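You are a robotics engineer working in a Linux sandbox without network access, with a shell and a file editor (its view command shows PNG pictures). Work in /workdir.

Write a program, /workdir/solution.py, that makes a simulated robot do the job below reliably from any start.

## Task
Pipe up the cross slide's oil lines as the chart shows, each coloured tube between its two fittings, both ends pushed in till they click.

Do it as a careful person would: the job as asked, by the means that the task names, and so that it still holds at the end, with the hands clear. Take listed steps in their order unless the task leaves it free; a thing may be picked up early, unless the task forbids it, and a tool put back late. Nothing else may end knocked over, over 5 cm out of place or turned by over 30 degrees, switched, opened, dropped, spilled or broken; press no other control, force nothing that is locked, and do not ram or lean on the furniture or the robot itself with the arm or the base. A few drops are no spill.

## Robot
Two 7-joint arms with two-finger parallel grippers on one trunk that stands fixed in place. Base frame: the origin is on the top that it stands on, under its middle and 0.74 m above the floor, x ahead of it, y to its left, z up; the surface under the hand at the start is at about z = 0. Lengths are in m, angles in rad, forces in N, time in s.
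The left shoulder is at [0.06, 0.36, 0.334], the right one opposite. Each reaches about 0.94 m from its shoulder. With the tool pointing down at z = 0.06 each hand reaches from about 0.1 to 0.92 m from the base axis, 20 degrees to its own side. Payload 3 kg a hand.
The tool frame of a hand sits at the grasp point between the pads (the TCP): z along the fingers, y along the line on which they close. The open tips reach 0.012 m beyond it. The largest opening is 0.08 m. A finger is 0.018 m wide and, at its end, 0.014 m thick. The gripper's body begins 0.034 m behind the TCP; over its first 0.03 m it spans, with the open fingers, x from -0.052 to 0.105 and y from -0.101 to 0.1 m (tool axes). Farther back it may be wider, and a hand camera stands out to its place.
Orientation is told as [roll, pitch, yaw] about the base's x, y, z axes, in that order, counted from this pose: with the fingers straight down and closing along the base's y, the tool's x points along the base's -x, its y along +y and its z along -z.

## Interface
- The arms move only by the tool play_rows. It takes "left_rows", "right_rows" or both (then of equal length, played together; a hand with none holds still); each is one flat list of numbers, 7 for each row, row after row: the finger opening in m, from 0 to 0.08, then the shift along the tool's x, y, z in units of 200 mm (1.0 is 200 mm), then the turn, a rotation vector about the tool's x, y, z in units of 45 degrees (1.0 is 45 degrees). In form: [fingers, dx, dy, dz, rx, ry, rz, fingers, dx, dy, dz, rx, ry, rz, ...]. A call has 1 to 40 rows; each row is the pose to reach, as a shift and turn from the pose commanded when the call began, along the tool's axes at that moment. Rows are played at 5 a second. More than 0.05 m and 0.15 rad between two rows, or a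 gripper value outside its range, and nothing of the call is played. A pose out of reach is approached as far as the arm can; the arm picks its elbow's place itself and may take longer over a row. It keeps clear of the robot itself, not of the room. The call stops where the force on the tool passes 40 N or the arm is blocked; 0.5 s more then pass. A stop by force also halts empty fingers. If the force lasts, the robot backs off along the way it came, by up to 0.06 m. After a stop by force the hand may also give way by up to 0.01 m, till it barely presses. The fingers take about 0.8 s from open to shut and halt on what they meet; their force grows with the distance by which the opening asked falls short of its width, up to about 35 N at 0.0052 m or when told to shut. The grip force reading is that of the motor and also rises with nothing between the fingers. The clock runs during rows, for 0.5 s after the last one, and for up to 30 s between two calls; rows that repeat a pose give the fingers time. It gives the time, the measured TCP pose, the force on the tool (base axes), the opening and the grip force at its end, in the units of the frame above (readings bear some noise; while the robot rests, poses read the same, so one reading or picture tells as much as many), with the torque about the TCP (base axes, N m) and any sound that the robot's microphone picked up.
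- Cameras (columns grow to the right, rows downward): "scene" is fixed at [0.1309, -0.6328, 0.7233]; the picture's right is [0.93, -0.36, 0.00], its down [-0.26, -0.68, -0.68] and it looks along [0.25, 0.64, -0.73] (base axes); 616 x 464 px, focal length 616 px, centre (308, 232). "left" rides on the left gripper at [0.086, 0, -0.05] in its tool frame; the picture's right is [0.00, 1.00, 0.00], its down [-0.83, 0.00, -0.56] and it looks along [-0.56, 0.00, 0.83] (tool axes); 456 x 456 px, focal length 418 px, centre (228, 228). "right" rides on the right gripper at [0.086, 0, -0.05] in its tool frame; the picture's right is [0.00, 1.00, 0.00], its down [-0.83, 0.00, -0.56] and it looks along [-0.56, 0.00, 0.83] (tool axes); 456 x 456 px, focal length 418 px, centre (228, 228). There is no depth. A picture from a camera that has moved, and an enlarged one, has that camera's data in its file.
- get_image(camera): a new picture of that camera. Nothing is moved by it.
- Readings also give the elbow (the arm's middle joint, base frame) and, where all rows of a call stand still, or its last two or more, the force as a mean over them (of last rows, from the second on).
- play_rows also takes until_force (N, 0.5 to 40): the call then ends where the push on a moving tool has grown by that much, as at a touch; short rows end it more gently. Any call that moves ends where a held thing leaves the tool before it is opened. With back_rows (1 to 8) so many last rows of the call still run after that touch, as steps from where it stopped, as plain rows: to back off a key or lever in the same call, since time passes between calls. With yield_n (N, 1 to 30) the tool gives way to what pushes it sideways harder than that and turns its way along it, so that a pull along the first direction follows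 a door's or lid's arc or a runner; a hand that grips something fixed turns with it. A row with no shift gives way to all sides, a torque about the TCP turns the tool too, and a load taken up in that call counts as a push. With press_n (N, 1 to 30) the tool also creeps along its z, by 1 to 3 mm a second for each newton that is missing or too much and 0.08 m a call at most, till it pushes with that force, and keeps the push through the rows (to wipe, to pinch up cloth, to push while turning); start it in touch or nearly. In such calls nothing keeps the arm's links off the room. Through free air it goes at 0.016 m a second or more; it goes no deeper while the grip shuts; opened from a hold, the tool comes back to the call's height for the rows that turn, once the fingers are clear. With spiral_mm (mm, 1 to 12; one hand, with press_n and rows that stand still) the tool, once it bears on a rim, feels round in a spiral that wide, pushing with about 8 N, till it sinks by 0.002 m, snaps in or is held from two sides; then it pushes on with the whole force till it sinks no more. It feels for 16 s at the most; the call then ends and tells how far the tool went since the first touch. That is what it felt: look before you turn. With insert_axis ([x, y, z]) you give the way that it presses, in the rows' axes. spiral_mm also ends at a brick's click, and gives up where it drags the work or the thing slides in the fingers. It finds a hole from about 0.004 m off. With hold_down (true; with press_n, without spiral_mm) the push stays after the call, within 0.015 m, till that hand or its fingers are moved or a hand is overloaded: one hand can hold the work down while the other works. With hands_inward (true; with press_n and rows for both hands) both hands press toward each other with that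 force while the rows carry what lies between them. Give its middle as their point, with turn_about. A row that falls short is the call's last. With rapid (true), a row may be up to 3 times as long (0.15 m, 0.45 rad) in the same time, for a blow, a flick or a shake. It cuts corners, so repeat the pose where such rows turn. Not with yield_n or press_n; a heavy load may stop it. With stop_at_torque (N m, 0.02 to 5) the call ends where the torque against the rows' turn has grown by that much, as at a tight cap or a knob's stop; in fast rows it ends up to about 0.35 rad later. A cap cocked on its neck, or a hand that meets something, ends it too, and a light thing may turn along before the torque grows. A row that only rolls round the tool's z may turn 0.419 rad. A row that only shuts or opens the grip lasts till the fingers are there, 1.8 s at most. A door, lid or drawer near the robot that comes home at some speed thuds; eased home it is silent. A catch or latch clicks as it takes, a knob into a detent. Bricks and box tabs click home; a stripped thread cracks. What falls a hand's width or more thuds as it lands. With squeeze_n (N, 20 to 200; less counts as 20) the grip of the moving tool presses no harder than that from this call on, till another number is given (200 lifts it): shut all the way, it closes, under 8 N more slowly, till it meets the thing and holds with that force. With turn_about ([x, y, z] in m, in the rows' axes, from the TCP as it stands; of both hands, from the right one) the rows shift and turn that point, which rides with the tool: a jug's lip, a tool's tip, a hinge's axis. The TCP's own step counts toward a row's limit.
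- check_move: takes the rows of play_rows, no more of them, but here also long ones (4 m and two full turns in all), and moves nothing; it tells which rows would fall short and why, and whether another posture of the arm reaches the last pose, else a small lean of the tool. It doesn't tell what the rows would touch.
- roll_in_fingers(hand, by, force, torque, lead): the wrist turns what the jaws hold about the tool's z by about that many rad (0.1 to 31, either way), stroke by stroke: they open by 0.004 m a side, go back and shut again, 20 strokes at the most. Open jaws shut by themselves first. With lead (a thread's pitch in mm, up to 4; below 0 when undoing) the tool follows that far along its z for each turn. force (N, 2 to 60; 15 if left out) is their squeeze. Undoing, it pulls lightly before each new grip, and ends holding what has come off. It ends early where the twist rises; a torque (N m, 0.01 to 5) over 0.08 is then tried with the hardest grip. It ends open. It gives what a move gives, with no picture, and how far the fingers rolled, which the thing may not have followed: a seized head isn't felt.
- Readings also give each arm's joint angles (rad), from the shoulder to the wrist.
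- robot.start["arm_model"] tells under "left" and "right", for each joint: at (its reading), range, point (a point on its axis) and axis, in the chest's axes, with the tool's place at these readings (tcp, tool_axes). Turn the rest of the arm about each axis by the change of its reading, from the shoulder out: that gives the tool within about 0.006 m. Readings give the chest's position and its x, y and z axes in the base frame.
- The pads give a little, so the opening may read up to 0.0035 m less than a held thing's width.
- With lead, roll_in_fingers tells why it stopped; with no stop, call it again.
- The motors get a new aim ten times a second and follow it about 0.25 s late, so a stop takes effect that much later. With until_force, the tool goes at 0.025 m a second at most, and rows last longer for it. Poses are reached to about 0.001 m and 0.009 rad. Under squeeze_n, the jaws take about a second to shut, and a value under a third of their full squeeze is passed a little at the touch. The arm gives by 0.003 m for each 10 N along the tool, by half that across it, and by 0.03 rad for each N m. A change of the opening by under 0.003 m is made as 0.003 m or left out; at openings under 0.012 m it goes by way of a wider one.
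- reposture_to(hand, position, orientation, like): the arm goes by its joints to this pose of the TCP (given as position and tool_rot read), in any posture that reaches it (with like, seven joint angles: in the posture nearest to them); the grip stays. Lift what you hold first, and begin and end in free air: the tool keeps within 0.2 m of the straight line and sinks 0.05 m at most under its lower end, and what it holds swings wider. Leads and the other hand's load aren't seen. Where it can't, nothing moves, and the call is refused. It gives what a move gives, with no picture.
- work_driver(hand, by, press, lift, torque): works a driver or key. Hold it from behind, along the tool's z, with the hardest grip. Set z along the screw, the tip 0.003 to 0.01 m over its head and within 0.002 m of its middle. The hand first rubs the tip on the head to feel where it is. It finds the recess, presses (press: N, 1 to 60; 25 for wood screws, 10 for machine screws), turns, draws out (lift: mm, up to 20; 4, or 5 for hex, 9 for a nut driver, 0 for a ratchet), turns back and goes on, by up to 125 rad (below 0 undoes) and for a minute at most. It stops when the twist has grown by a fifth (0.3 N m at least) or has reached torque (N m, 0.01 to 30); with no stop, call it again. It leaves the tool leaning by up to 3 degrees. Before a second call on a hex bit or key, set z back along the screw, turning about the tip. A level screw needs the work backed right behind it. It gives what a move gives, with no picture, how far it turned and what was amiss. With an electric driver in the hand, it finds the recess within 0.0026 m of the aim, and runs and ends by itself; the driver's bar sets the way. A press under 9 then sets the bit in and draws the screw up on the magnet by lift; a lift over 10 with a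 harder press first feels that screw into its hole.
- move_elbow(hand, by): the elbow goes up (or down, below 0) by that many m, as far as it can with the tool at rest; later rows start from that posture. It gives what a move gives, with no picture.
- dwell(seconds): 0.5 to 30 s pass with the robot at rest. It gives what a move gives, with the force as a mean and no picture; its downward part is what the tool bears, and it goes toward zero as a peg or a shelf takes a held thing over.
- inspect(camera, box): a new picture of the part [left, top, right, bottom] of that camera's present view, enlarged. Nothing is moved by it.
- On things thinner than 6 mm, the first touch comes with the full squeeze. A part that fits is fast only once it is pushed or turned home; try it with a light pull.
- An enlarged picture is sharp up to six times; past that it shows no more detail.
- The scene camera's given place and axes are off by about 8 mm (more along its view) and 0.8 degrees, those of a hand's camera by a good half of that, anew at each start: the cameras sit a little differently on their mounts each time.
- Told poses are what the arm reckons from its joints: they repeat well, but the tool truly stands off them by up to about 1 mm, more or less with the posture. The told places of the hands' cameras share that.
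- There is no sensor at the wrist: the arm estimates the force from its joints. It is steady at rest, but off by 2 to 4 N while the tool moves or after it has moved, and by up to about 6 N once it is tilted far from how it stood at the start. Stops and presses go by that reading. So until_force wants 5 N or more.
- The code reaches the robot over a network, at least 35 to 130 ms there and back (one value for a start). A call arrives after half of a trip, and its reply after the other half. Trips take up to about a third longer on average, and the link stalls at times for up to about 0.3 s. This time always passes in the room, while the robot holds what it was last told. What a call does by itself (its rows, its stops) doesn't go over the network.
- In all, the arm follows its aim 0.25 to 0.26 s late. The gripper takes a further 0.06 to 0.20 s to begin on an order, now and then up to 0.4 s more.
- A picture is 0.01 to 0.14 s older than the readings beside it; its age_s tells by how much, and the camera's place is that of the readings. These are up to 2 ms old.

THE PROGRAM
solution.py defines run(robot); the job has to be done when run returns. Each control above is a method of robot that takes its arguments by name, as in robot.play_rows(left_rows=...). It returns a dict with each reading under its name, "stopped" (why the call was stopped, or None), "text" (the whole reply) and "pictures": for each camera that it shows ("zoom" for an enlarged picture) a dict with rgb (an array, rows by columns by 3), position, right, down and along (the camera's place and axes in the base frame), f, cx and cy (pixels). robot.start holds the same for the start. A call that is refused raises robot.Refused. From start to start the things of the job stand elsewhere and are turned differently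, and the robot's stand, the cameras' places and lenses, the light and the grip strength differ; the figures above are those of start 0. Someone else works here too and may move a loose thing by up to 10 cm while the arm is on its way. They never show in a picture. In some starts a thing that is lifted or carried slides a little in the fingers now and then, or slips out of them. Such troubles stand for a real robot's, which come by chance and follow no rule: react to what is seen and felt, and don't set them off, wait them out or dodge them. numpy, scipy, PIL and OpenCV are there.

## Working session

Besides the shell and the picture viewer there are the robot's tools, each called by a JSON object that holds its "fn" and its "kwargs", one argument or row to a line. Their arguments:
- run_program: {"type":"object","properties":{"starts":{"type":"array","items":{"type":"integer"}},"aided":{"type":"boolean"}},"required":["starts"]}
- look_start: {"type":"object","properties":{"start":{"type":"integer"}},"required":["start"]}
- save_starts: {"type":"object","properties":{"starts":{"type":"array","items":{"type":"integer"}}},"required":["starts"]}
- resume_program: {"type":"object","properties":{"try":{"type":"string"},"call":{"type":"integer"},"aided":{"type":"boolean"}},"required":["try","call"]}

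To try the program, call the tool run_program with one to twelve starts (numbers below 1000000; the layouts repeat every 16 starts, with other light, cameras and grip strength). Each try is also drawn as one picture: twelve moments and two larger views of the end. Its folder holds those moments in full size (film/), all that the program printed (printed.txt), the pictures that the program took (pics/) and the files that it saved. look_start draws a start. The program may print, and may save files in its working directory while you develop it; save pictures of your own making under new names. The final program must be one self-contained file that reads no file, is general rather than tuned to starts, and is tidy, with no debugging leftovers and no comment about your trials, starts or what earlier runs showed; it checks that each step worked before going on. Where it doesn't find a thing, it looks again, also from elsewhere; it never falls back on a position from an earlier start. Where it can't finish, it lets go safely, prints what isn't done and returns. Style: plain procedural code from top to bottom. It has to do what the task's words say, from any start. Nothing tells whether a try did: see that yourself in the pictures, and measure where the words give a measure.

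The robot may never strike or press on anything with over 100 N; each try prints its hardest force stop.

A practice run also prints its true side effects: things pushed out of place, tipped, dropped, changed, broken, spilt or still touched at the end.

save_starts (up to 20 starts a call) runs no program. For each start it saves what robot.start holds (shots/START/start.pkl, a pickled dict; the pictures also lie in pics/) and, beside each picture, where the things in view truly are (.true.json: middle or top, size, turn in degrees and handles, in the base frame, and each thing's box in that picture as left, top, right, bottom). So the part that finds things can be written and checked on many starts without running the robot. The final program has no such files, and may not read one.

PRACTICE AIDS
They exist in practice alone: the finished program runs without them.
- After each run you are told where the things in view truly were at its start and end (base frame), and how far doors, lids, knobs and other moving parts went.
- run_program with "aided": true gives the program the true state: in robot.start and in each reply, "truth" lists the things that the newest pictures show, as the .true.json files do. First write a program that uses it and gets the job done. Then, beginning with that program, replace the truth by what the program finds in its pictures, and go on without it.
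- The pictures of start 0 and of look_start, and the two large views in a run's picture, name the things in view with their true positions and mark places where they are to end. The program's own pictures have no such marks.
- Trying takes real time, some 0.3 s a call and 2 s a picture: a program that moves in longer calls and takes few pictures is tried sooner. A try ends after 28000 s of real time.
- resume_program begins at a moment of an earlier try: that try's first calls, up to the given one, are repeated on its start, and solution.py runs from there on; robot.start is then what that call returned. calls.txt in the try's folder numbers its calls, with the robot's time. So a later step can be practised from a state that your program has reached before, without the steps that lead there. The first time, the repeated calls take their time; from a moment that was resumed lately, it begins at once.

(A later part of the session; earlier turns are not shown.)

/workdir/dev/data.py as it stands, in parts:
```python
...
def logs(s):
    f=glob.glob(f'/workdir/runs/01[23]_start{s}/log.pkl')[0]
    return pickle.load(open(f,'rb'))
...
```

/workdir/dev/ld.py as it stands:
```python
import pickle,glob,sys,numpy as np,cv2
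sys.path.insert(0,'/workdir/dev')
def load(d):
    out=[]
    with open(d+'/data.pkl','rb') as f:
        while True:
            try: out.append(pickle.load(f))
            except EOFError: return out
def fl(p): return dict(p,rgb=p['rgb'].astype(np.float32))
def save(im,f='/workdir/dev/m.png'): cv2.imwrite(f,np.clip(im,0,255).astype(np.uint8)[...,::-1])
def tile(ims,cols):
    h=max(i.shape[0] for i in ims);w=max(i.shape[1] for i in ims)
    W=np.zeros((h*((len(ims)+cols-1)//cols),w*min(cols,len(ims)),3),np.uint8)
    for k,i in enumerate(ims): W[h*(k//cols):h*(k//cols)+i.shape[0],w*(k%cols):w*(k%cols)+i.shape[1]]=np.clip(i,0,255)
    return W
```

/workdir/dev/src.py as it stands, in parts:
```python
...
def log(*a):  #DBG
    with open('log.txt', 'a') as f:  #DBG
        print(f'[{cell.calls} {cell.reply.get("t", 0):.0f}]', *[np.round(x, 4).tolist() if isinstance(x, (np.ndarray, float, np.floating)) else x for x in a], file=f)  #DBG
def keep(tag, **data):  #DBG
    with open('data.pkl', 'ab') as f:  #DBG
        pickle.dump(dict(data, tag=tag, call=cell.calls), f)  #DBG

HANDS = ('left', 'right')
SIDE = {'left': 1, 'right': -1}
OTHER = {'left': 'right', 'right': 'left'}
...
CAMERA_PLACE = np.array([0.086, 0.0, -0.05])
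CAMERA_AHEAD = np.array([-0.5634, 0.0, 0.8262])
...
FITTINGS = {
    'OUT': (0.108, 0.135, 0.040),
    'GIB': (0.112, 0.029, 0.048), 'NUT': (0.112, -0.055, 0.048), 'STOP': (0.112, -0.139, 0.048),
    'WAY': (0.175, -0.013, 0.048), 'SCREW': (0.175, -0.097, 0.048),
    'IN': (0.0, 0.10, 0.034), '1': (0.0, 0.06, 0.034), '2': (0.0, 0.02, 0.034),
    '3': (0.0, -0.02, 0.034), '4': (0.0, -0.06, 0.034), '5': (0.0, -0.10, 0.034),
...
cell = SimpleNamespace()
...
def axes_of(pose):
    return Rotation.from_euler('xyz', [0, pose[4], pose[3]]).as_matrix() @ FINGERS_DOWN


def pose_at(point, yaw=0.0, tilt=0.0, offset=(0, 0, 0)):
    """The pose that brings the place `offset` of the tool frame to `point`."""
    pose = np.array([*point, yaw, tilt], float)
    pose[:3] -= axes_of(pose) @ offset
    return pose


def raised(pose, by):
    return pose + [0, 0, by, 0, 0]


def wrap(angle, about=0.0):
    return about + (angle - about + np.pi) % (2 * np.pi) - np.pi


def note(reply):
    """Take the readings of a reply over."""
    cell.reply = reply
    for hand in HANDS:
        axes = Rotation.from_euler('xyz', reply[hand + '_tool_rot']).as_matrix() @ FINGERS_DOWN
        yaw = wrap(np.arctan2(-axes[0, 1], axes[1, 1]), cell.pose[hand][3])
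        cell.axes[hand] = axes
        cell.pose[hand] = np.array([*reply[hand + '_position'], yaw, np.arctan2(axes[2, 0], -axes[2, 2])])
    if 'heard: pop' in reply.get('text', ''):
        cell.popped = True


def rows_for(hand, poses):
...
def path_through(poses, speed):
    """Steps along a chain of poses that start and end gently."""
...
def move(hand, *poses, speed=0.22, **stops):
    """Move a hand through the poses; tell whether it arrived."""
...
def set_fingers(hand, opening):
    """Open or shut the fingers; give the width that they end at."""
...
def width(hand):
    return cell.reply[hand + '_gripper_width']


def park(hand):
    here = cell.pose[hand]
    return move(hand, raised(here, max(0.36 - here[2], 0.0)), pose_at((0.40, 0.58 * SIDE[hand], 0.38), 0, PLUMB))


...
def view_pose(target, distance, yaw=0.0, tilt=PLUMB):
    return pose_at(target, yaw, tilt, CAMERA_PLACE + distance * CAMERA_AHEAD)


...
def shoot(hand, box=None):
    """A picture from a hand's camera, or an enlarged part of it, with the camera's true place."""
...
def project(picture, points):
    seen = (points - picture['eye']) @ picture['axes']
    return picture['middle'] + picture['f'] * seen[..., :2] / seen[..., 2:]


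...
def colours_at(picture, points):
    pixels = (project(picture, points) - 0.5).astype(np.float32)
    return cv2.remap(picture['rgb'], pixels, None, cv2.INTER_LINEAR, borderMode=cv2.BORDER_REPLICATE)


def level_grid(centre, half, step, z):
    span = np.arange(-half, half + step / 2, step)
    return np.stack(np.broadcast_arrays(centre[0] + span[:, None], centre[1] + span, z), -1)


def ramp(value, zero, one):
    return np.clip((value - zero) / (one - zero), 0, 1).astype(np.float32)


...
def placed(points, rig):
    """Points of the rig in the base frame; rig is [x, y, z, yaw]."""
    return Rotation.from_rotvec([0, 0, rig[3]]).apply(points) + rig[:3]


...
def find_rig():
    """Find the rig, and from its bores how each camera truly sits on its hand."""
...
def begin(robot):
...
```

View /workdir/dev/m.png

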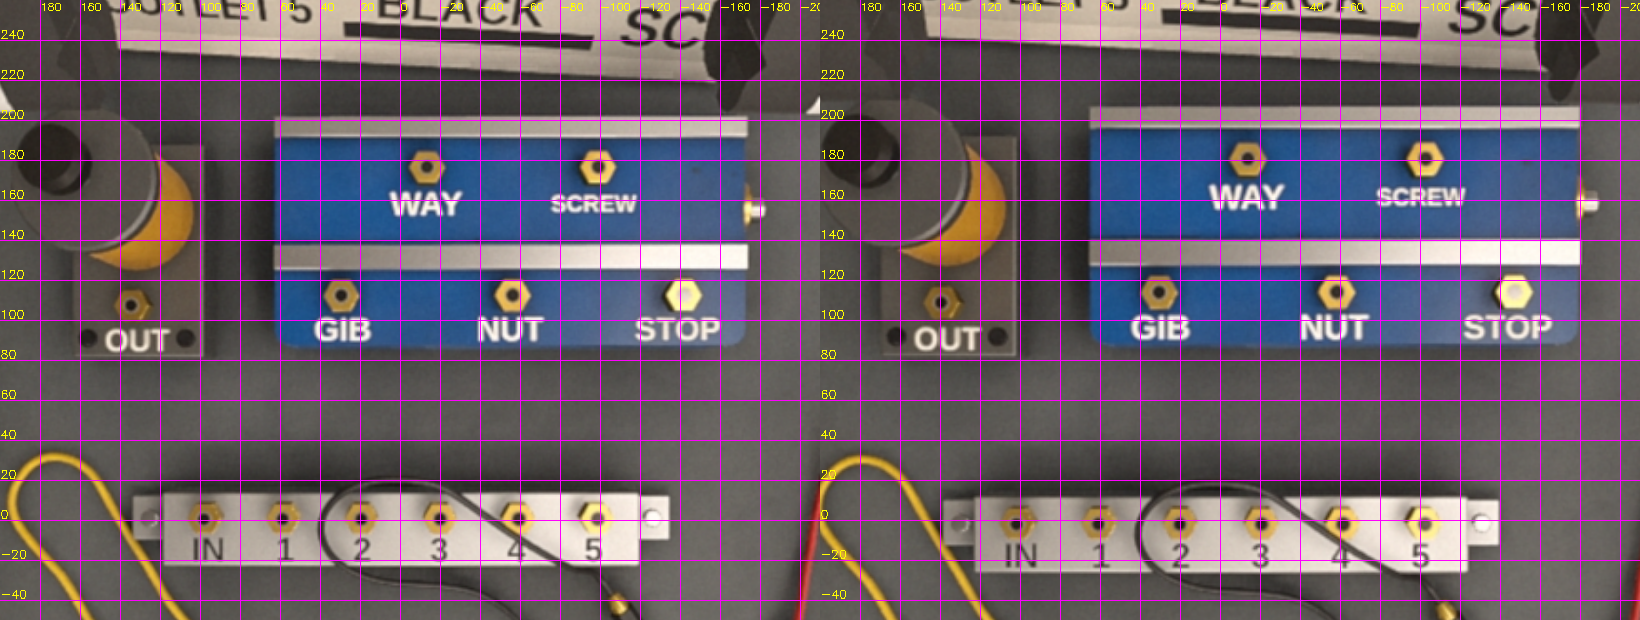

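```bash
cd /workdir; cat > dev/part2.py <<'E'


# ---------------------------------------------------------------- room for the hand

# The hand as boxes in its tool frame: x from and to, half of y, z from and to.
HAND_BOXES = (
    (-0.009, 0.009, 0.027, -0.015, 0.010), (-0.010, 0.010, 0.040, -0.036, -0.015),
    (-0.021, 0.021, 0.102, -0.065, -0.036), (-0.031, 0.031, 0.102, -0.125, -0.065),
    (-0.052, -0.020, 0.020, -0.083, -0.048), (0.075, 0.109, 0.013, -0.084, -0.051),
    (0.030, 0.088, 0.008, -0.100, -0.072), (-0.050, 0.050, 0.050, -0.200, -0.113),
    (-0.090, 0.090, 0.090, -0.260, -0.180),
)
HAND_POINTS = np.concatenate([
    np.stack(np.meshgrid(*(np.linspace(a, b, int((b - a) / 0.01) + 2) for a, b in ((x0, x1), (-y, y), (z0, z1)))), -1).reshape(-1, 3)
    for x0, x1, y, z0, z1 in HAND_BOXES])

# Upright solids: middle x and y, half sizes in x and y, a radius round that, and the top.
RIG_SOLIDS = (
    (-0.007, 0.0, 0.019, 0.122, 0.0, 0.026), (0.0, 0.0, 0.012, 0.146, 0.0, 0.008),
    (0.145, -0.055, 0.058, 0.118, 0.0, 0.042), (0.155, -0.180, 0.012, 0.012, 0.0, 0.033),
    (0.136, 0.134, 0.054, 0.034, 0.0, 0.032), (0.156, 0.135, 0.0, 0.0, 0.030, 0.094),
    (0.156, 0.135, 0.0, 0.0, 0.013, 0.123),
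)
ROBOT_SOLIDS = ((0.0, 0.0, 0.0, 0.0, 0.06, 0.6), (0.06, 0.36, 0.0, 0.0, 0.075, 0.4), (0.06, -0.36, 0.0, 0.0, 0.075, 0.4))
CHART_LEAN = np.radians(35)


def solid_distance(points, solids):
    nearest = np.full(len(points), np.inf)
    for x, y, half_x, half_y, radius, top in solids:
        beyond = np.abs(points[:, :2] - (x, y)) - (half_x, half_y)
        sideways = np.linalg.norm(np.maximum(beyond, 0), axis=1) + np.minimum(beyond.max(1), 0) - radius
        nearest = np.minimum(nearest, np.maximum(sideways, points[:, 2] - top))
    return nearest


def in_rig_frame(points):
    return Rotation.from_rotvec([0, 0, -cell.rig[3]]).apply(points - cell.rig[:3])


def clearance(points, but=None):
    """How far the points stay from the rig, its plugs, the chart and the robot's stand."""
    local = in_rig_frame(points)
    fittings = [(x, y, 0, 0, 0.009, z + 0.03 * (name in cell.seated)) for name, (x, y, z) in FITTINGS.items() if name != but]
    to_chart = (0.205 - local[:, 0]) * np.cos(CHART_LEAN) + local[:, 2] * np.sin(CHART_LEAN)
    to_chart = np.maximum.reduce([to_chart, local[:, 2] - 0.27, np.abs(local[:, 1] + 0.04) - 0.28])
    return min(solid_distance(local, [*RIG_SOLIDS, *fittings]).min(), solid_distance(points, ROBOT_SOLIDS).min(), to_chart.min())


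def hand_clearance(pose, but=None):
    return clearance(HAND_POINTS @ axes_of(pose).T + pose[:3], but)


def reachable(hand, *poses):
    path = path_through([cell.pose[hand], *poses], 1.0)
    path = path[::len(path) // 20 + 1] + [poses[-1]]
    cell.calls += 1  #DBG
    return 'fall short' not in cell.robot.check_move(**rows_for(hand, path))['text']


def wrist_yaw(hand, point, yaw):
    """Of the yaws that differ by whole turns, the one in the range of the wrist."""
    return wrap(yaw, np.arctan2(point[1] - 0.36 * SIDE[hand], point[0] - 0.06) + np.pi / 4)


# ---------------------------------------------------------------- finding plugs
# A plug is a steel stem, a coloured hexagon and a brass cone. Its point is the middle of the
# hexagon, its yaw that of a hand whose camera stands over the stem.

COLOURS = ('red', 'yellow', 'green', 'white', 'orange', 'black')
HUES = {'red': (-20, 11), 'orange': (14, 33), 'yellow': (37, 62), 'green': (95, 165), 'brass': (30, 62)}
AXIS_HEIGHT = 0.006


def ahead(yaw):
    return np.array([-np.cos(yaw), -np.sin(yaw), 0.0])


def tints(rgb, grey):
    """How much each pixel looks like each material, next to the grey of the bench."""
    rgb = (rgb / grey).astype(np.float32)
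    hue, saturation, value = cv2.split(cv2.cvtColor(rgb, cv2.COLOR_RGB2HSV))
    hue = (hue + 60) % 360 - 60
    light, chroma = rgb.mean(2), saturation * value
    vivid, plain = ramp(saturation, 0.15, 0.5) * ramp(chroma, 0.1, 0.5), ramp(saturation, 0.45, 0.25)
    maps = {name: vivid * ramp(hue, low - 3, low + 1) * ramp(hue, high + 3, high - 1) for name, (low, high) in HUES.items()}
    maps['white'] = plain * ramp(light, 1.1, 1.8)
    maps['black'] = ramp(chroma, 0.45, 0.2) * ramp(light, 1.1, 0.6)
    maps['steel'] = plain * ramp(light, 0.9, 1.8)
    return maps


def plug_filters(colour, yaw, step):
    """For each part of a lying plug, its material and a filter of its inside against its surround."""
    grid = level_grid((0, 0), round(0.026 / step) * step, step, 0.0) * 1000
    along, across, soft = grid @ ahead(yaw), np.abs(grid @ ahead(yaw + np.pi / 2)), 500 * step
    filters = []
    for material, middle, half, radius in ((colour, 0, 11, 6.7), ('brass', -15, 4, 7.75 + along / 4), ('steel', 15.7, 4.7, 2.5)):
        outside = np.maximum(np.abs(along - middle) - half, across - radius)
        inner = ramp(outside, soft, -soft)
        outer = ramp(outside, 3 + soft, 3 - soft) - inner
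        if material == 'black':
            inner *= ramp(across, 3, 4)
        if material == 'brass' and colour == 'yellow':
            outer *= ramp(across, 2, 3)
        outer *= ramp(across, 2, 3) if material == colour else ramp(np.abs(along), 11, 12)
        filters.append((material, inner / inner.sum() - outer / outer.sum()))
    return filters


def plugs_in(picture, colour, centre, half, step, z, yaws):
    """The plugs of a colour that lie at the height z round a place, the best first."""
    grid = level_grid(centre, half, step, z)
    rgb = colours_at(picture, grid)
    maps = tints(rgb, np.median(rgb.reshape(-1, 3), 0))
    scores = np.array([
        np.cbrt(np.prod([np.clip(cv2.filter2D(maps[material], -1, shape), 0, 1) for material, shape in plug_filters(colour, yaw, step)], 0))
        for yaw in yaws])
    best = scores.max(0) * (np.abs(project(picture, grid) - picture['middle']).max(-1) < 1000)
    things = np.max([maps[name] for name in COLOURS], 0)
    plugs = []
    for i, j in np.argwhere((best == ndimage.maximum_filter(best, int(0.015 / step))) & (best > 0.15)):
        point, yaw = grid[i, j], yaws[scores[:, i, j].argmax()]
        along, across = (grid - point) @ ahead(yaw), np.abs((grid - point) @ ahead(yaw + np.pi / 2))
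        beside = (np.abs(along - 0.002) < 0.02) & (np.abs(across - 0.019) < 0.01)
        plugs.append(SimpleNamespace(point=point, yaw=yaw, score=float(best[i, j]), clutter=float(things[beside].mean())))
    return sorted(plugs, key=lambda plug: -plug.score)


def in_plain_view(picture, point):
    """Whether no part of the rig stands at this point or before it."""
    sight = (picture['eye'] - point) / (picture['eye'][2] - point[2])
    return clearance(point + np.arange(0, 0.13, 0.005)[:, None] * sight) > 0.002
E
cat dev/src.py dev/part2.py > dev/s2.py; cd dev; cat > t7.py <<'E'
from ld import *
from data import logs
from s2 import *
RIG={0:(.27,.1),1:(.32,.05),2:(.32,.15),3:(.32,.05),4:(.27,0),5:(.32,.05),6:(.32,.05),7:(.32,.1),8:(.32,.05),9:(.27,.05),10:(.32,.05),11:(.32,.05),12:(.32,.15),13:(.27,.05),14:(.32,.15),15:(.32,.15)}
def cam(p): return dict(rgb=p['rgb'].astype(np.float32),eye=np.array(p['position']),axes=np.c_[p['right'],p['down'],p['along']],f=p['f'],middle=np.array([p['cx'],p['cy']]))
from multiprocessing import Pool
def one(s):
    cv2.setNumThreads(1)
    cell.rig=np.array([*RIG[s],0,0]);cell.seated={}
    L=[e for e in logs(s) if e['tag'] in('outer','inner')];line=f'{s:2d} ';crops=[]
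    for col in ('yellow','white','black'):
        found=[]
        for e in L:
            if (e['hand']=='left')!=(col in('yellow','white','orange')):continue
            c=cam(e['pic'])
            for p in plugs_in(c,col,c['eye'],.24,.00125,.006,np.radians(np.arange(0,360,12))):
                if in_plain_view(c,p.point): p.c=c;found.append(p)
        found.sort(key=lambda e:-e.score);keep=[]
        for f in found:
            if all(np.linalg.norm(f.point-k.point)>.02 for k in keep):keep.append(f)
        line+=col[0]+':'+' '.join(f'{k.score:.2f}' for k in keep[:4])+' | '
        for k in (keep+[None]*3)[:3]:
            if k is None: crops.append(np.zeros((101,101,3)));continue
            g=level_grid((0,0),.035,.0007,0)[::-1];g=Rotation.from_rotvec([0,0,k.yaw]).apply(g.reshape(-1,3)).reshape(g.shape)+k.point
            im=colours_at(k.c,g).astype(np.uint8).copy();cv2.putText(im,f'{s} {k.score:.2f}',(0,10),0,.4,(0,255,255));crops.append(im)
    return line,crops
R=Pool(2).map(one,range(16));print('\n'.join(r[0] for r in R));save(tile(sum([r[1] for r in R],[]),18))
E
time python3 t7.py
```

```text
 0 y:0.40 0.33 0.31 0.30 | w:0.70 0.68 0.51 0.51 | b:0.34 0.30 | 
 1 y:0.66 0.55 0.30 0.29 | w:0.67 0.65 0.51 0.50 | b:0.40 0.38 | 
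 2 y:0.50 0.50 0.47 0.41 | w:0.62 0.58 0.52 0.51 | b:0.37 0.33 | 
 3 y:0.49 0.42 0.40 0.32 | w:0.69 0.63 0.50 0.49 | b:0.45 0.35 | 
 4 y:0.44 0.42 0.28 0.27 | w:0.60 0.58 0.45 0.44 | b:0.40 0.40 | 
 5 y:0.43 0.42 0.38 0.37 | w:0.69 0.68 0.47 0.46 | b:0.54 0.45 | 
 6 y:0.49 0.47 0.30 0.29 | w:0.67 0.67 0.53 0.53 | b:0.51 0.43 0.17 | 
 7 y:0.49 0.49 0.25 0.22 | w:0.64 0.62 0.46 0.43 | b:0.34 0.25 | 
 8 y:0.41 0.38 0.38 0.34 | w:0.60 0.57 0.46 0.45 | b:0.38 0.32 0.31 | 
 9 y:0.61 0.59 0.27 0.26 | w:0.75 0.71 0.53 0.52 | b:0.36 0.34 | 
10 y:0.49 0.47 0.32 0.32 | w:0.75 0.74 0.54 0.51 | b:0.42 0.42 | 
11 y:0.47 0.47 0.42 0.32 | w:0.64 0.63 0.53 0.51 | b:0.42 0.37 | 
12 y:0.60 0.53 0.32 0.28 | w:0.58 0.57 0.47 0.41 | b:0.41 0.36 | 
13 y:0.49 0.49 0.36 0.32 | w:0.63 0.60 0.51 0.46 | b:0.34 0.27 | 
14 y:0.50 0.44 0.44 0.40 | w:0.63 0.60 0.50 0.48 | b:0.38 0.38 | 
15 y:0.53 0.52 0.40 0.37 | w:0.46 0.44 0.43 0.43 | b:0.37 0.36 0.18 0.16 | 
real	0m34.133s
user	1m5.104s
sys	0m0.849s
```

View /workdir/dev/m.png

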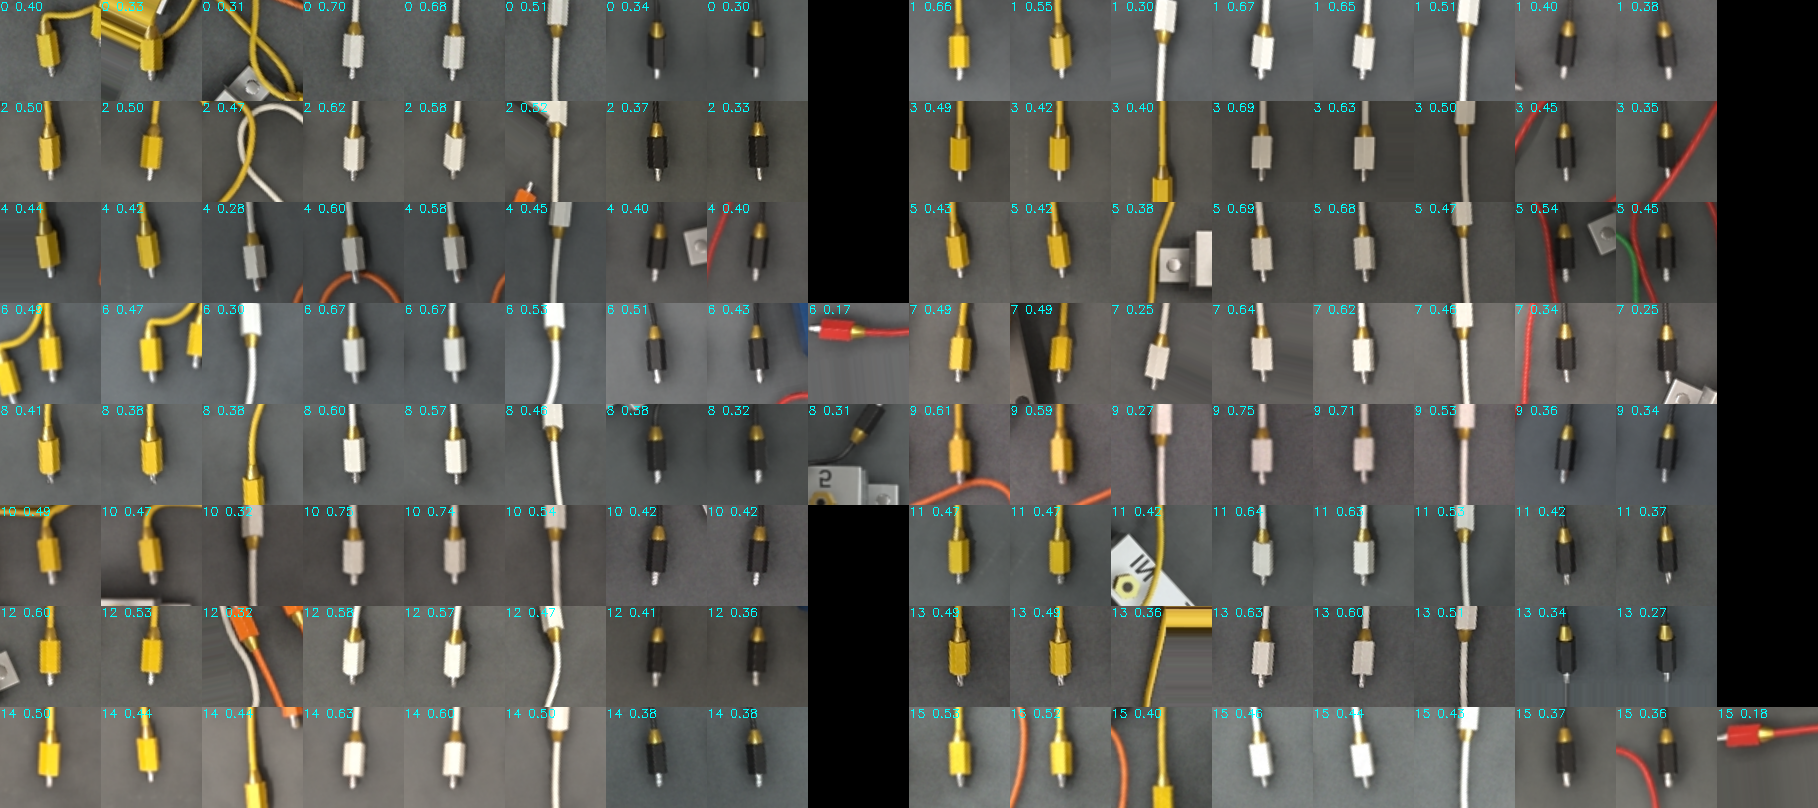

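```bash
cd /workdir; python3 - <<'E'
s=open('dev/part2.py').read()
a=s.index('def plug_filters');b=s.index('def in_plain_view')
s=s[:a]+'''def plug_score(maps, colour, yaw, step):
    """At each pixel, how well both flanks of the hexagon, the cone and the stem stand out."""
    grid = level_grid((0, 0), round(0.026 / step) * step, step, 0.0) * 1000
    along, side, soft = grid @ ahead(yaw), grid @ ahead(yaw + np.pi / 2), 500 * step

    def contrast(material, middle, half, radius, inner_part, outer_part):
        outside = np.maximum(np.abs(along - middle) - half, np.abs(side) - radius)
        inner = ramp(outside, soft, -soft)
        outer = (ramp(outside, 3 + soft, 3 - soft) - inner) * outer_part
        inner = inner * inner_part
        return np.clip(cv2.filter2D(maps[material], -1, inner / inner.sum() - outer / outer.sum()), 0, 1)

    flanks = [contrast(colour, 0, 11, 6.7, ramp(sign * side, 2.5, 3.5), ramp(sign * side, 2.5, 3.5)) for sign in (1, -1)]
    free = ramp(np.abs(along), 11, 12)
    cone = contrast('brass', -15, 4, 7.75 + along / 4, 1, free * (ramp(np.abs(side), 2, 3) if colour == 'yellow' else 1))
    stem = contrast('steel', 15.7, 4.7, 2.5, 1, free)
    return (flanks[0] * flanks[1] * np.minimum(*flanks) * cone * stem) ** 0.2


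def plugs_in(picture, colours, centre, half, step, z, yaws):
    """The plugs of these colours that lie at the height z round a place, the best first."""
    grid = level_grid(centre, half, step, z)
    rgb, pixels = colours_at(picture, grid), project(picture, grid)
    shown = ((pixels > 0) & (pixels < picture['rgb'].shape[0])).all(-1)
    if not shown.any():
        return []
    rgb[~shown] = grey = np.median(rgb[shown], 0)
    maps = tints(rgb, grey)
    things = np.max([maps[name] for name in COLOURS], 0)
    plugs = []
    for colour in colours:
        scores = np.array([plug_score(maps, colour, yaw, step) for yaw in yaws])
        best = scores.max(0)
        for i, j in np.argwhere((best == ndimage.maximum_filter(best, int(0.025 / step))) & (best > 0.15)):
            point, yaw = grid[i, j], yaws[scores[:, i, j].argmax()]
            along, side = (grid - point) @ ahead(yaw), (grid - point) @ ahead(yaw + np.pi / 2)
            beside = (np.abs(along - 0.002) < 0.02) & (np.abs(np.abs(side) - 0.019) < 0.01)
            plugs.append(SimpleNamespace(colour=colour, point=point, yaw=yaw, score=float(best[i, j]), clutter=float(things[beside].mean())))
    return sorted(plugs, key=lambda plug: -plug.score)


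'''+s[b:]
open('dev/part2.py','w').write(s)
E
cat dev/src.py dev/part2.py > dev/s2.py; cd dev; sed -i "s/plugs_in(c,col,/plugs_in(c,[col],/; s/for col in ('yellow','white','black')/for col in COLOURS/" t7.py; time python3 t7.py
```

```text
 0 r:0.57 0.55 | y:0.43 0.35 0.20 0.20 | g:0.63 0.62 | w:0.75 0.70 0.22 | o:0.54 0.54 0.18 | b:0.21 0.17 | 
 1 r:0.58 0.58 | y:0.64 0.59 0.17 0.16 | g:0.68 0.67 | w:0.70 0.69 | o:0.62 0.58 0.20 0.15 | b:0.36 0.32 | 
 2 r:0.65 0.61 | y:0.53 0.53 0.24 0.21 | g:0.62 0.60 | w:0.62 0.54 0.16 | o:0.60 0.58 | b:0.24 0.23 | 
 3 r:0.61 0.59 | y:0.50 0.45 0.17 0.16 | g:0.62 0.62 | w:0.72 0.68 | o:0.56 0.56 0.21 0.19 | b:0.32 0.27 | 
 4 r:0.67 0.65 | y:0.44 0.43 0.29 0.17 | g:0.72 0.65 | w:0.61 0.61 | o:0.57 0.55 0.24 0.17 | b:0.36 0.33 | 
 5 r:0.67 0.64 | y:0.46 0.45 0.44 0.25 | g:0.75 0.72 | w:0.73 0.70 0.29 0.24 | o:0.53 0.50 0.22 0.16 | b:0.43 0.32 | 
 6 r:0.69 0.66 | y:0.51 0.50 0.20 0.17 | g:0.67 0.64 | w:0.68 0.67 0.20 | o:0.53 0.49 0.20 0.17 | b:0.39 0.23 0.17 | 
 7 r:0.53 0.52 | y:0.52 0.51 | g:0.55 0.54 | w:0.71 0.63 | o:0.55 0.54 | b:0.26 0.15 | 
 8 r:0.56 0.54 | y:0.44 0.43 0.18 0.16 | g:0.60 0.58 | w:0.62 0.59 0.21 | o:0.46 0.45 0.21 0.17 | b:0.23 0.22 | 
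 9 r:0.65 0.61 | y:0.59 0.58 | g:0.71 0.67 | w:0.77 0.76 0.30 | o:0.63 0.59 0.21 0.20 | b:0.25 0.24 | 
10 r:0.61 0.59 | y:0.46 0.46 0.22 0.21 | g:0.68 0.68 | w:0.77 0.75 | o:0.53 0.53 0.18 0.18 | b:0.34 0.31 | 
11 r:0.61 0.61 | y:0.50 0.49 0.18 0.17 | g:0.69 0.64 | w:0.69 0.68 0.26 | o:0.54 0.53 0.16 0.15 | b:0.32 0.29 | 
12 r:0.59 0.54 | y:0.56 0.53 0.18 0.17 | g:0.68 0.68 | w:0.54 0.53 0.15 | o:0.54 0.50 0.17 | b:0.26 0.22 | 
13 r:0.67 0.63 | y:0.51 0.51 0.41 0.24 | g:0.67 0.65 | w:0.67 0.66 | o:0.52 0.51 0.23 0.18 | b:0.21 0.18 | 
14 r:0.61 0.60 | y:0.48 0.46 0.18 0.17 | g:0.67 0.67 | w:0.67 0.64 | o:0.51 0.47 0.19 | b:0.28 0.25 | 
15 r:0.55 0.54 | y:0.53 0.52 0.16 0.16 | g:0.68 0.64 | w:0.53 0.48 | o:0.53 0.53 | b:0.19 0.18 0.17 0.16 | 
real	1m22.074s
user	2m40.438s
sys	0m1.443s
```

```bash
cd /workdir; python3 - <<'E'
s=open('dev/part2.py').read()
s=s.replace("maps['black'] = ramp(chroma, 0.45, 0.2) * ramp(light, 1.1, 0.6)","maps['black'] = ramp(chroma, 0.45, 0.2) * -2.2 * np.log(np.clip(light, 0.45, 1.6))")
open('dev/part2.py','w').write(s)
E
cat dev/src.py dev/part2.py > dev/s2.py; cd dev; sed -i "s/for col in COLOURS/for col in ('yellow','black')/" t7.py; time python3 t7.py
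```

```text
 0 y:0.43 0.35 0.20 0.20 | b:0.43 0.39 | 
 1 y:0.64 0.59 0.17 0.16 | b:0.64 0.57 0.15 | 
 2 y:0.53 0.53 0.24 0.21 | b:0.62 0.61 | 
 3 y:0.50 0.45 0.17 0.16 | b:0.71 0.55 | 
 4 y:0.44 0.43 0.29 0.17 | b:0.64 0.61 | 
 5 y:0.46 0.45 0.44 0.25 | b:0.74 0.72 | 
 6 y:0.51 0.50 0.20 0.17 | b:0.76 0.64 0.16 0.15 | 
 7 y:0.52 0.51 | b:0.61 0.48 | 
 8 y:0.44 0.43 0.18 0.16 | b:0.64 0.43 0.33 | 
 9 y:0.59 0.58 | b:0.53 0.52 | 
10 y:0.46 0.46 0.22 0.21 | b:0.68 0.67 | 
11 y:0.50 0.49 0.18 0.17 | b:0.68 0.62 | 
12 y:0.56 0.53 0.18 0.17 | b:0.68 0.63 | 
13 y:0.51 0.51 0.41 0.24 | b:0.56 0.51 | 
14 y:0.48 0.46 0.18 0.17 | b:0.63 0.59 0.15 | 
15 y:0.53 0.52 0.16 0.16 | b:0.64 0.59 0.17 0.16 | 
real	0m27.704s
user	0m53.602s
sys	0m0.587s
```

View /workdir/dev/m.png

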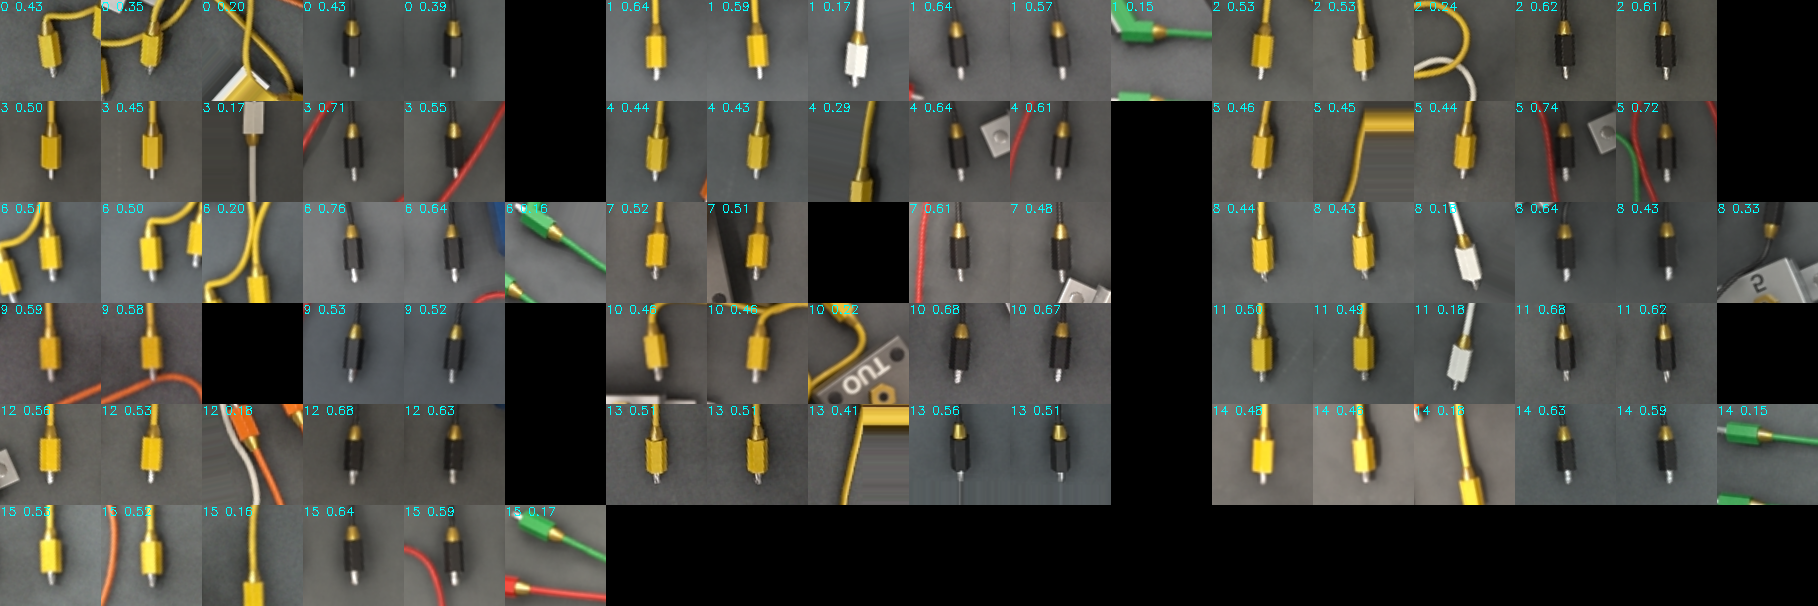

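```bash
cd /workdir; python3 - <<'E'
s=open('dev/part2.py').read()
s=s.replace("        best = scores.max(0)\n","        best = scores.max(0) * ndimage.minimum_filter(shown, int(0.024 / step), mode='nearest')\n").replace("(best > 0.15)","(best > 0.28)")
open('dev/part2.py','w').write(s)
E
cat > dev/part3.py <<'E'


def look_down(x, y, colours, z=AXIS_HEIGHT):
    """The plugs of these colours that the nearer hand sees round a place."""
    hand = 'left' if y > 0 else 'right'
    if abs(y) < 0.2 and cell.busy in HANDS:
        hand = cell.busy
    bring(hand, view_pose((max(x, 0.2), y, 0), 0.45))
    picture = shoot(hand)
    plugs = plugs_in(picture, colours, picture['eye'], 0.24, 0.00125, z, np.radians(np.arange(0, 360, 12)))
    plugs = [plug for plug in plugs if in_plain_view(picture, plug.point)]
    keep('look', pic=dict(picture, rgb=picture['rgb'].astype(np.uint8)), plugs=plugs, colours=colours)  #DBG
    log('look', [(p.colour, np.round(p.point[:2], 3).tolist(), round(float(np.degrees(wrap(p.yaw)))), round(p.score, 2), round(p.clutter, 2)) for p in plugs])  #DBG
    return plugs


def bring(hand, *poses, **options):
    """Move a hand once the other is out of its way."""
    if cell.busy == OTHER[hand]:
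        park(OTHER[hand])
    cell.busy = hand
    return move(hand, *poses, **options)


def survey(colours, z=AXIS_HEIGHT):
    """The two best plugs of each colour on the whole bench."""
    seen = [plug for x, y in ((0.34, 0.56), (0.34, 0.28), (0.22, 0.03), (0.34, -0.14), (0.34, -0.42)) for plug in look_down(x, y, colours, z)]
    found = {colour: [] for colour in colours}
    for plug in sorted(seen, key=lambda plug: -plug.score):
        same = found[plug.colour]
        if len(same) < 2 and all(np.linalg.norm(plug.point - other.point) > 0.015 for other in same):
            same.append(plug)
    return found


def enlarged(hand, point, half):
    """A picture of what lies within `half` of a point."""
    pose, axes = cell.pose[hand], cell.axes[hand]
    seen = (point - pose[:3]) @ axes - CAMERA_PLACE
    depth = seen @ CAMERA_AHEAD
    size = int(np.clip(418 * half / depth, 38, 228))
    middle = 228 + 418 * np.array([seen[1], seen @ np.cross(CAMERA_AHEAD, [0, 1, 0])]) / depth
    column, row = np.clip(middle, size, 456 - size).astype(int).tolist()
    return shoot(hand, [column - size, row - size, column + size, row + size])


def study(hand, plug, yaw):
    """A plug's exact place from right above it, or None if it isn't there."""
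    for height in (0.24, 0.30, 0.36, 0.42):
        view = view_pose(plug.point, height, yaw)
        if hand_clearance(view) > 0.02 and reachable(hand, view):
            break
    bring(hand, view)
    picture = enlarged(hand, plug.point, 0.05)
    yaws = plug.yaw + np.radians(np.arange(-20, 21, 2))
    plugs = plugs_in(picture, [plug.colour], plug.point, 0.045, 0.0005, plug.point[2], yaws)
    plugs = [near for near in plugs if np.linalg.norm(near.point - plug.point) < 0.015]
    keep('study', pic=dict(picture, rgb=picture['rgb'].astype(np.uint8)), plugs=plugs, plug=plug)  #DBG
    log('study', height, [(p.colour, np.round(p.point[:2], 4).tolist(), round(float(np.degrees(wrap(p.yaw)))), round(p.score, 2), round(p.clutter, 2)) for p in plugs], [(t['centre'], (t['yaw'] + 90)) for t in cell.reply.get('truth', []) if t['name'] == plug.colour + ' tube end'])  #DBG
    return plugs[0] if plugs else None


# ---------------------------------------------------------------- picking and laying down

# The ways to take a plug: how far before the hexagon's middle, the tilt, whether with the camera
# on the tube's side, and a cost. Only the first leaves the other hand room to take the plug over.
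GRASPS = (
    (0.0125, 0.0, False, 0.0), (0.0, 0.0, False, 1.0), (-0.003, 0.25, False, 1.1), (-0.003, 0.5, False, 1.2),
    (0.0, 0.0, True, 1.6), (-0.003, 0.7, False, 1.5), (-0.003, 0.45, True, 1.9), (-0.032, 0.5, False, 2.0), (-0.032, 0.75, False, 2.1),
)
PICK_OPENING = 0.026
TUBE_REACH = 0.27


def grasp_pose(hand, plug, grasp):
    forward, tilt, flipped, _ = grasp
    point = plug.point + forward * ahead(plug.yaw)
    point[2] += 0.0114 * np.cos(tilt) + 0.009 * np.sin(tilt) - AXIS_HEIGHT + (0.002 if forward > -0.02 else 0.0005)
    return pose_at(point, wrist_yaw(hand, point, plug.yaw + np.pi * flipped), tilt)


def choose_grasp(plugs, giver):
    """The cheapest plug, hand and grasp for which there is room and reach; `giver` is liked best."""
    options = []
    for plug in plugs:
        for hand in HANDS:
            far = np.linalg.norm(plug.point[:2] - (0.06, 0.36 * SIDE[hand]))
            for grasp in GRASPS:
                failed = sum(np.linalg.norm(plug.point - point) < 0.02 and grasp == tried for point, tried in cell.failures)
                cost = grasp[3] + 0.9 * (hand != giver and grasp is GRASPS[0]) + 3 * plug.clutter - plug.score + failed + 4 * max(far - 0.6, 0)
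                options.append((cost, plug, hand, grasp))
    for _, plug, hand, grasp in sorted(options, key=lambda option: option[0]):
        pose = grasp_pose(hand, plug, grasp)
        if hand_clearance(pose) > 0.002 and reachable(hand, raised(pose, 0.06), pose):
            log('grasp', hand, grasp, pose, hand_clearance(pose))  #DBG
            return plug, hand, grasp
    return None


def holding(hand, thinnest=0.010):
    return thinnest < width(hand) < 0.0150


def let_go(hand, rise=0.12):
    set_fingers(hand, PICK_OPENING)
    move(hand, raised(cell.pose[hand], rise), speed=0.15)
    cell.opening[hand] = 0.08


def pick(hand, plug, grasp):
    """Take a plug and lift it a little; tell whether it is in the fingers."""
    plug = study(hand, plug, grasp_pose(hand, plug, grasp)[3])
    if plug is None:
        return False
    pose = grasp_pose(hand, plug, grasp)
    cell.opening[hand] = PICK_OPENING
    if move(hand, raised(pose, max(0.14 - pose[2], 0.06))) and move(hand, raised(pose, 0.02), speed=0.15):
        move(hand, pose, speed=0.03, until_force=9)
    if cell.pose[hand][2] - pose[2] < 0.005:
        set_fingers(hand, 0.0)
        thinnest = 0.010 if grasp[0] > -0.02 else 0.0015
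        if holding(hand, thinnest):
            move(hand, raised(pose, 0.06), speed=0.1)
            if holding(hand, thinnest):
                return True
    let_go(hand)
    return False


def staging_spot(fitting):
    """Where a loose end is laid: before the manifold, beside the post, within the tube's reach."""
    x, y = cell.rig[0], fitting_top(fitting)[1]
    if x - 0.10 < 0.21:
        y = np.copysign(max(abs(y), 0.11), y)
    return np.array([x - 0.10, np.clip(y, -0.14, 0.14), AXIS_HEIGHT])


def fitting_top(name):
    return placed(FITTINGS[name], cell.rig)


def lay_out(hand, spot, towards):
    """Lift a held tube till it hangs, and lay its other end on a spot, pointing away from `towards`."""
    here = cell.pose[hand]
    clear = pose_at((max(here[0], 0.28), here[1], 0.30), here[3], here[4])
    line = np.r_[towards[:2] - spot[:2], 0] / np.linalg.norm(towards[:2] - spot[:2])
    yaw = np.arctan2(line[1], line[0])
    move(hand, raised(here, 0.06), clear, pose_at((*clear[:2], 0.52), here[3]), speed=0.15)
    move(hand, pose_at(spot - 0.04 * line + (0, 0, 0.51), yaw), speed=0.12)
    move(hand, pose_at(spot - 0.04 * line + (0, 0, 0.40), yaw), speed=0.08)
    snap_scene('hang')  #DBG
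    move(hand, *(pose_at(spot + out * line + (0, 0, up), yaw) for out, up in ((-0.03, 0.36), (0.03, 0.31), (0.12, 0.22))), speed=0.08)
    snap_scene('laid')  #DBG


def put_down(hand, grasp, near):
    """Lay the held plug where a hand can take it upright; give that place."""
    forward, tilt, flipped, _ = grasp
    spots = [np.array([cell.rig[0] - back, y, AXIS_HEIGHT]) for back in (0.10, 0.13) for y in np.arange(-0.16, 0.17, 0.02)]
    options = [(abs(np.linalg.norm(spot - near) - 0.08) + 0.05 * abs(yaw), spot, yaw) for spot in spots for yaw in (0, 0.6, -0.6)]
    for _, spot, yaw in sorted(options, key=lambda option: option[0]):
        plug = SimpleNamespace(point=spot, yaw=yaw)
        pose = raised(grasp_pose(hand, plug, (forward, 0.0, flipped, 0)), 0.002 + (0.021 - forward) * np.sin(tilt))
        if min(hand_clearance(pose), hand_clearance(grasp_pose(hand, plug, GRASPS[0]))) > 0.012 and reachable(hand, raised(pose, 0.12), pose):
            move(hand, raised(pose, 0.12), raised(pose, 0.025), speed=0.12)
            move(hand, pose, speed=0.03, until_force=7)
            break
    spot = cell.pose[hand][:3]
    let_go(hand)
    return spot


# ---------------------------------------------------------------- from hand to hand

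GIVING_TILT = np.radians(-15)
FRONT_IN_GIVER = np.array([-0.0015, 0.0, 0.0066])
FRONT_IN_TAKER = np.array([0.0, 0.0, 0.022])


def meeting_place(giver, y):
    side = SIDE[giver]
    return np.array([cell.rig[0] + 0.02, side * min(side * y, 0.05 + (cell.rig[0] - 0.27)), 0.19])


def hand_over(giver, place, lean):
    """Pass the plug to the other hand, which takes it from behind; tell whether that holds it."""
    taker, yaw = OTHER[giver], -0.7 * SIDE[giver]
    here = cell.pose[giver]
    move(giver, raised(here, max(0.13 - here[2], 0)), pose_at(place, yaw, GIVING_TILT, FRONT_IN_GIVER), speed=0.12)
    move(giver, pose_at(place, yaw, GIVING_TILT, FRONT_IN_GIVER))
    keep('inP', pic=dict(p := shoot(giver, [128, 200, 328, 400]), rgb=p['rgb'].astype(np.uint8)), pose=cell.pose[giver], colour=cell.colour)  #DBG
    if not holding(giver):
        return False

    def taking(gap, extra=0.0):
        return pose_at(place, yaw, GIVING_TILT + np.pi / 2 + extra, FRONT_IN_TAKER + (0, 0, gap))

    cell.opening[taker] = 0.03
    move(taker, raised(taking(0.16), 0.06), taking(0.08))
    move(taker, taking(0.02), speed=0.1)
    keep('fromQ', pic=dict(p := shoot(taker, [128, 200, 328, 400]), rgb=p['rgb'].astype(np.uint8)), pose=cell.pose[taker], colour=cell.colour)  #DBG
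    move(taker, taking(0), speed=0.03, until_force=8)
    set_fingers(taker, 0.0)
    snap_scene('both')  #DBG
    if not holding(taker):
        cell.opening[taker] = 0.03
        move(taker, taking(0.1), speed=0.1)
        park(taker)
        return False
    set_fingers(giver, 0.03)
    move(giver, pose_at(place, yaw, GIVING_TILT, FRONT_IN_GIVER + (-0.03, 0, 0.05)), speed=0.1)
    cell.opening[giver] = 0.08
    park(giver)
    cell.busy = taker
    return holding(taker)
E
cat > dev/e3.py <<'E'

def snap_scene(tag):
    cell.robot.get_image(camera='scene');cell.calls+=1;log('scene',tag)
def insert(hand,name,yaw=0.0,tilt=0.0):
    top=fitting_top(name);tip=FRONT_IN_TAKER+(0,0,0.010)
    at=lambda h:pose_at(top+(0,0,h),yaw,tilt,tip)
    here=cell.pose[hand]
    mid=pose_at(here[:3],yaw,0)
    move(hand,mid,at(0.10),speed=0.12)
    for h in (0.10,0.025,0.008):
        move(hand,at(h),speed=0.08)
        p=shoot(hand,[148,180,308,340]);keep('inQ',pic=dict(p,rgb=p['rgb'].astype(np.uint8)),pose=cell.pose[hand],axes=cell.axes[hand],colour=cell.colour,name=name,top=top,h=h)
    if not holding(hand): return False
    move(hand,at(-0.003),speed=0.01,until_force=6)
    r=cell.robot.play_rows(**{hand+'_rows':[0,0,0,0,0,0,0]*5},press_n=22,spiral_mm=4);note(r);cell.calls+=1
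    log('spiral',[l for l in r['text'].split('\n') if not l.startswith(('left_','right_','chest','t:','truth'))],(cell.pose[hand]-at(0))*1000)
    ok='snap' in r['text']
    set_fingers(hand,0.024);move(hand,raised(cell.pose[hand],0.14),speed=0.1);cell.opening[hand]=0.08
    if ok: cell.seated[name]=cell.colour
    snap_scene('inserted')
    return ok
def connect(colour,name,near,anchor):
    cell.colour=colour
    top=fitting_top(name)
    giver='left' if top[1]>0 else 'right'
    if abs(top[1])<0.15 and anchor is None: giver='left' if near[1]>0 else 'right'
    for attempt in range(4):
        plugs=look_down(*near[:2],[colour])[:2]
        ch=choose_grasp(plugs,giver)
        if ch is None: return False
        plug,hand,grasp=ch
        if not pick(hand,plug,grasp): cell.failures.append((plug.point,grasp));continue
        spot=staging_spot(name if anchor is None else anchor)
        if anchor is None: lay_out(hand,spot,top)
        if grasp is not GRASPS[0] or hand!=giver:
            near=put_down(hand,grasp,spot);continue
        if not hand_over(hand,meeting_place(hand,spot[1]),0): return False
        return insert(OTHER[hand],name)
def run(robot):
    begin(robot);cell.busy=None;cell.seated={};cell.failures=[]
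    for h in HANDS: park(h)
    find_rig()
    found=survey(COLOURS)
    L={'yellow':('WAY','1'),'green':('GIB','2'),'white':('NUT','3'),'orange':('STOP','4'),'black':('SCREW','5')}
    for colour in sorted(L,key=lambda c:min(abs(p.point[1]-cell.rig[1]) for p in found[c])):
        a,b=L[colour];log('=====',colour)
        ok=connect(colour,a,np.mean([p.point for p in found[colour]],0),None)
        print(colour,a,ok)
        if not ok: break
        ok=connect(colour,b,staging_spot(a),a)
        print(colour,b,ok)
        if not ok: break
    for h in HANDS: park(h)
E
cat dev/src.py dev/part2.py dev/part3.py dev/e3.py > solution.py; python3 -c "import solution"
```

```text
(no output)
```

{"fn": "run_program", "kwargs": {
  "starts": [1],
  "aided": true
}}

```text
start 1: the program crashed; ended at 188 s after 103 calls; force stops 0; side effects: none; picture: runs/016_start1/film.png
truly, at the start (base frame, m): red oil tube middle [0.299, -0.317, 0.003]; red tube end middle [0.229, -0.233, 0.006], turned -127.0 degrees; red tube end middle [0.199, -0.272, 0.006], turned -127.0 degrees; yellow oil tube middle [0.398, 0.352, 0.004]; yellow tube end middle [0.306, 0.29, 0.006], turned -46.0 degrees; yellow tube end middle [0.347, 0.256, 0.006], turned -43.0 degrees; green oil tube middle [0.508, -0.331, 0.003]; green tube end middle [0.405, -0.368, 0.006], turned -57.0 degrees; green tube end middle [0.432, -0.41, 0.006], turned -57.0 degrees; white oil tube middle [0.284, 0.483, 0.003]; white tube end middle [0.175, 0.475, 0.006], turned -73.0 degrees; white tube end middle [0.19, 0.427, 0.006], turned -73.0 degrees; orange oil tube middle [0.431, 0.377, 0.004]; orange tube end middle [0.323, 0.4, 0.006], turned -89.0 degrees; orange tube end middle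 [0.325, 0.351, 0.006], turned -87.0 degrees; black oil tube middle [0.312, -0.125, 0.003]
truly, at the end (base frame, m): red oil tube middle [0.299, -0.317, 0.003]; red tube end middle [0.229, -0.233, 0.006], turned -127.0 degrees; red tube end middle [0.199, -0.272, 0.006], turned -127.0 degrees; green oil tube middle [0.508, -0.331, 0.003]; green tube end middle [0.405, -0.368, 0.006], turned -57.0 degrees; green tube end middle [0.432, -0.41, 0.006], turned -57.0 degrees; black oil tube middle [0.484, -0.12, 0.055]; black tube end middle [0.494, -0.047, 0.058], turned -90.0 degrees; black tube end middle [0.357, -0.102, 0.013], turned -60.0 degrees; oil line chart middle [0.661, -0.059, 0.133], turned -88.0 degrees
black SCREW True
black 5 False
Traceback (most recent call last):
  File "solution.py", line 659, in run
    for h in HANDS: park(h)
                    ~~~~^^^
  File "solution.py", line 122, in park
    return move(hand, raised(here, max(0.36 - here[2], 0.0)), pose_at((0.40, 0.58 * SIDE[hand], 0.38), 0, PLUMB))
  File "solution.py", line 98, in move
    note(cell.robot.play_rows(**rows_for(hand, path[first:first + 40]), **stops))
         ~~~~~~~~~~~~~~~~~~~~^^^^^^^^^^^^^^^^^^^^^^^^^^^^^^^^^^^^^^^^^^^^^^^^^^^
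Refused: row 1 steps farther than a row can; nothing moved
```

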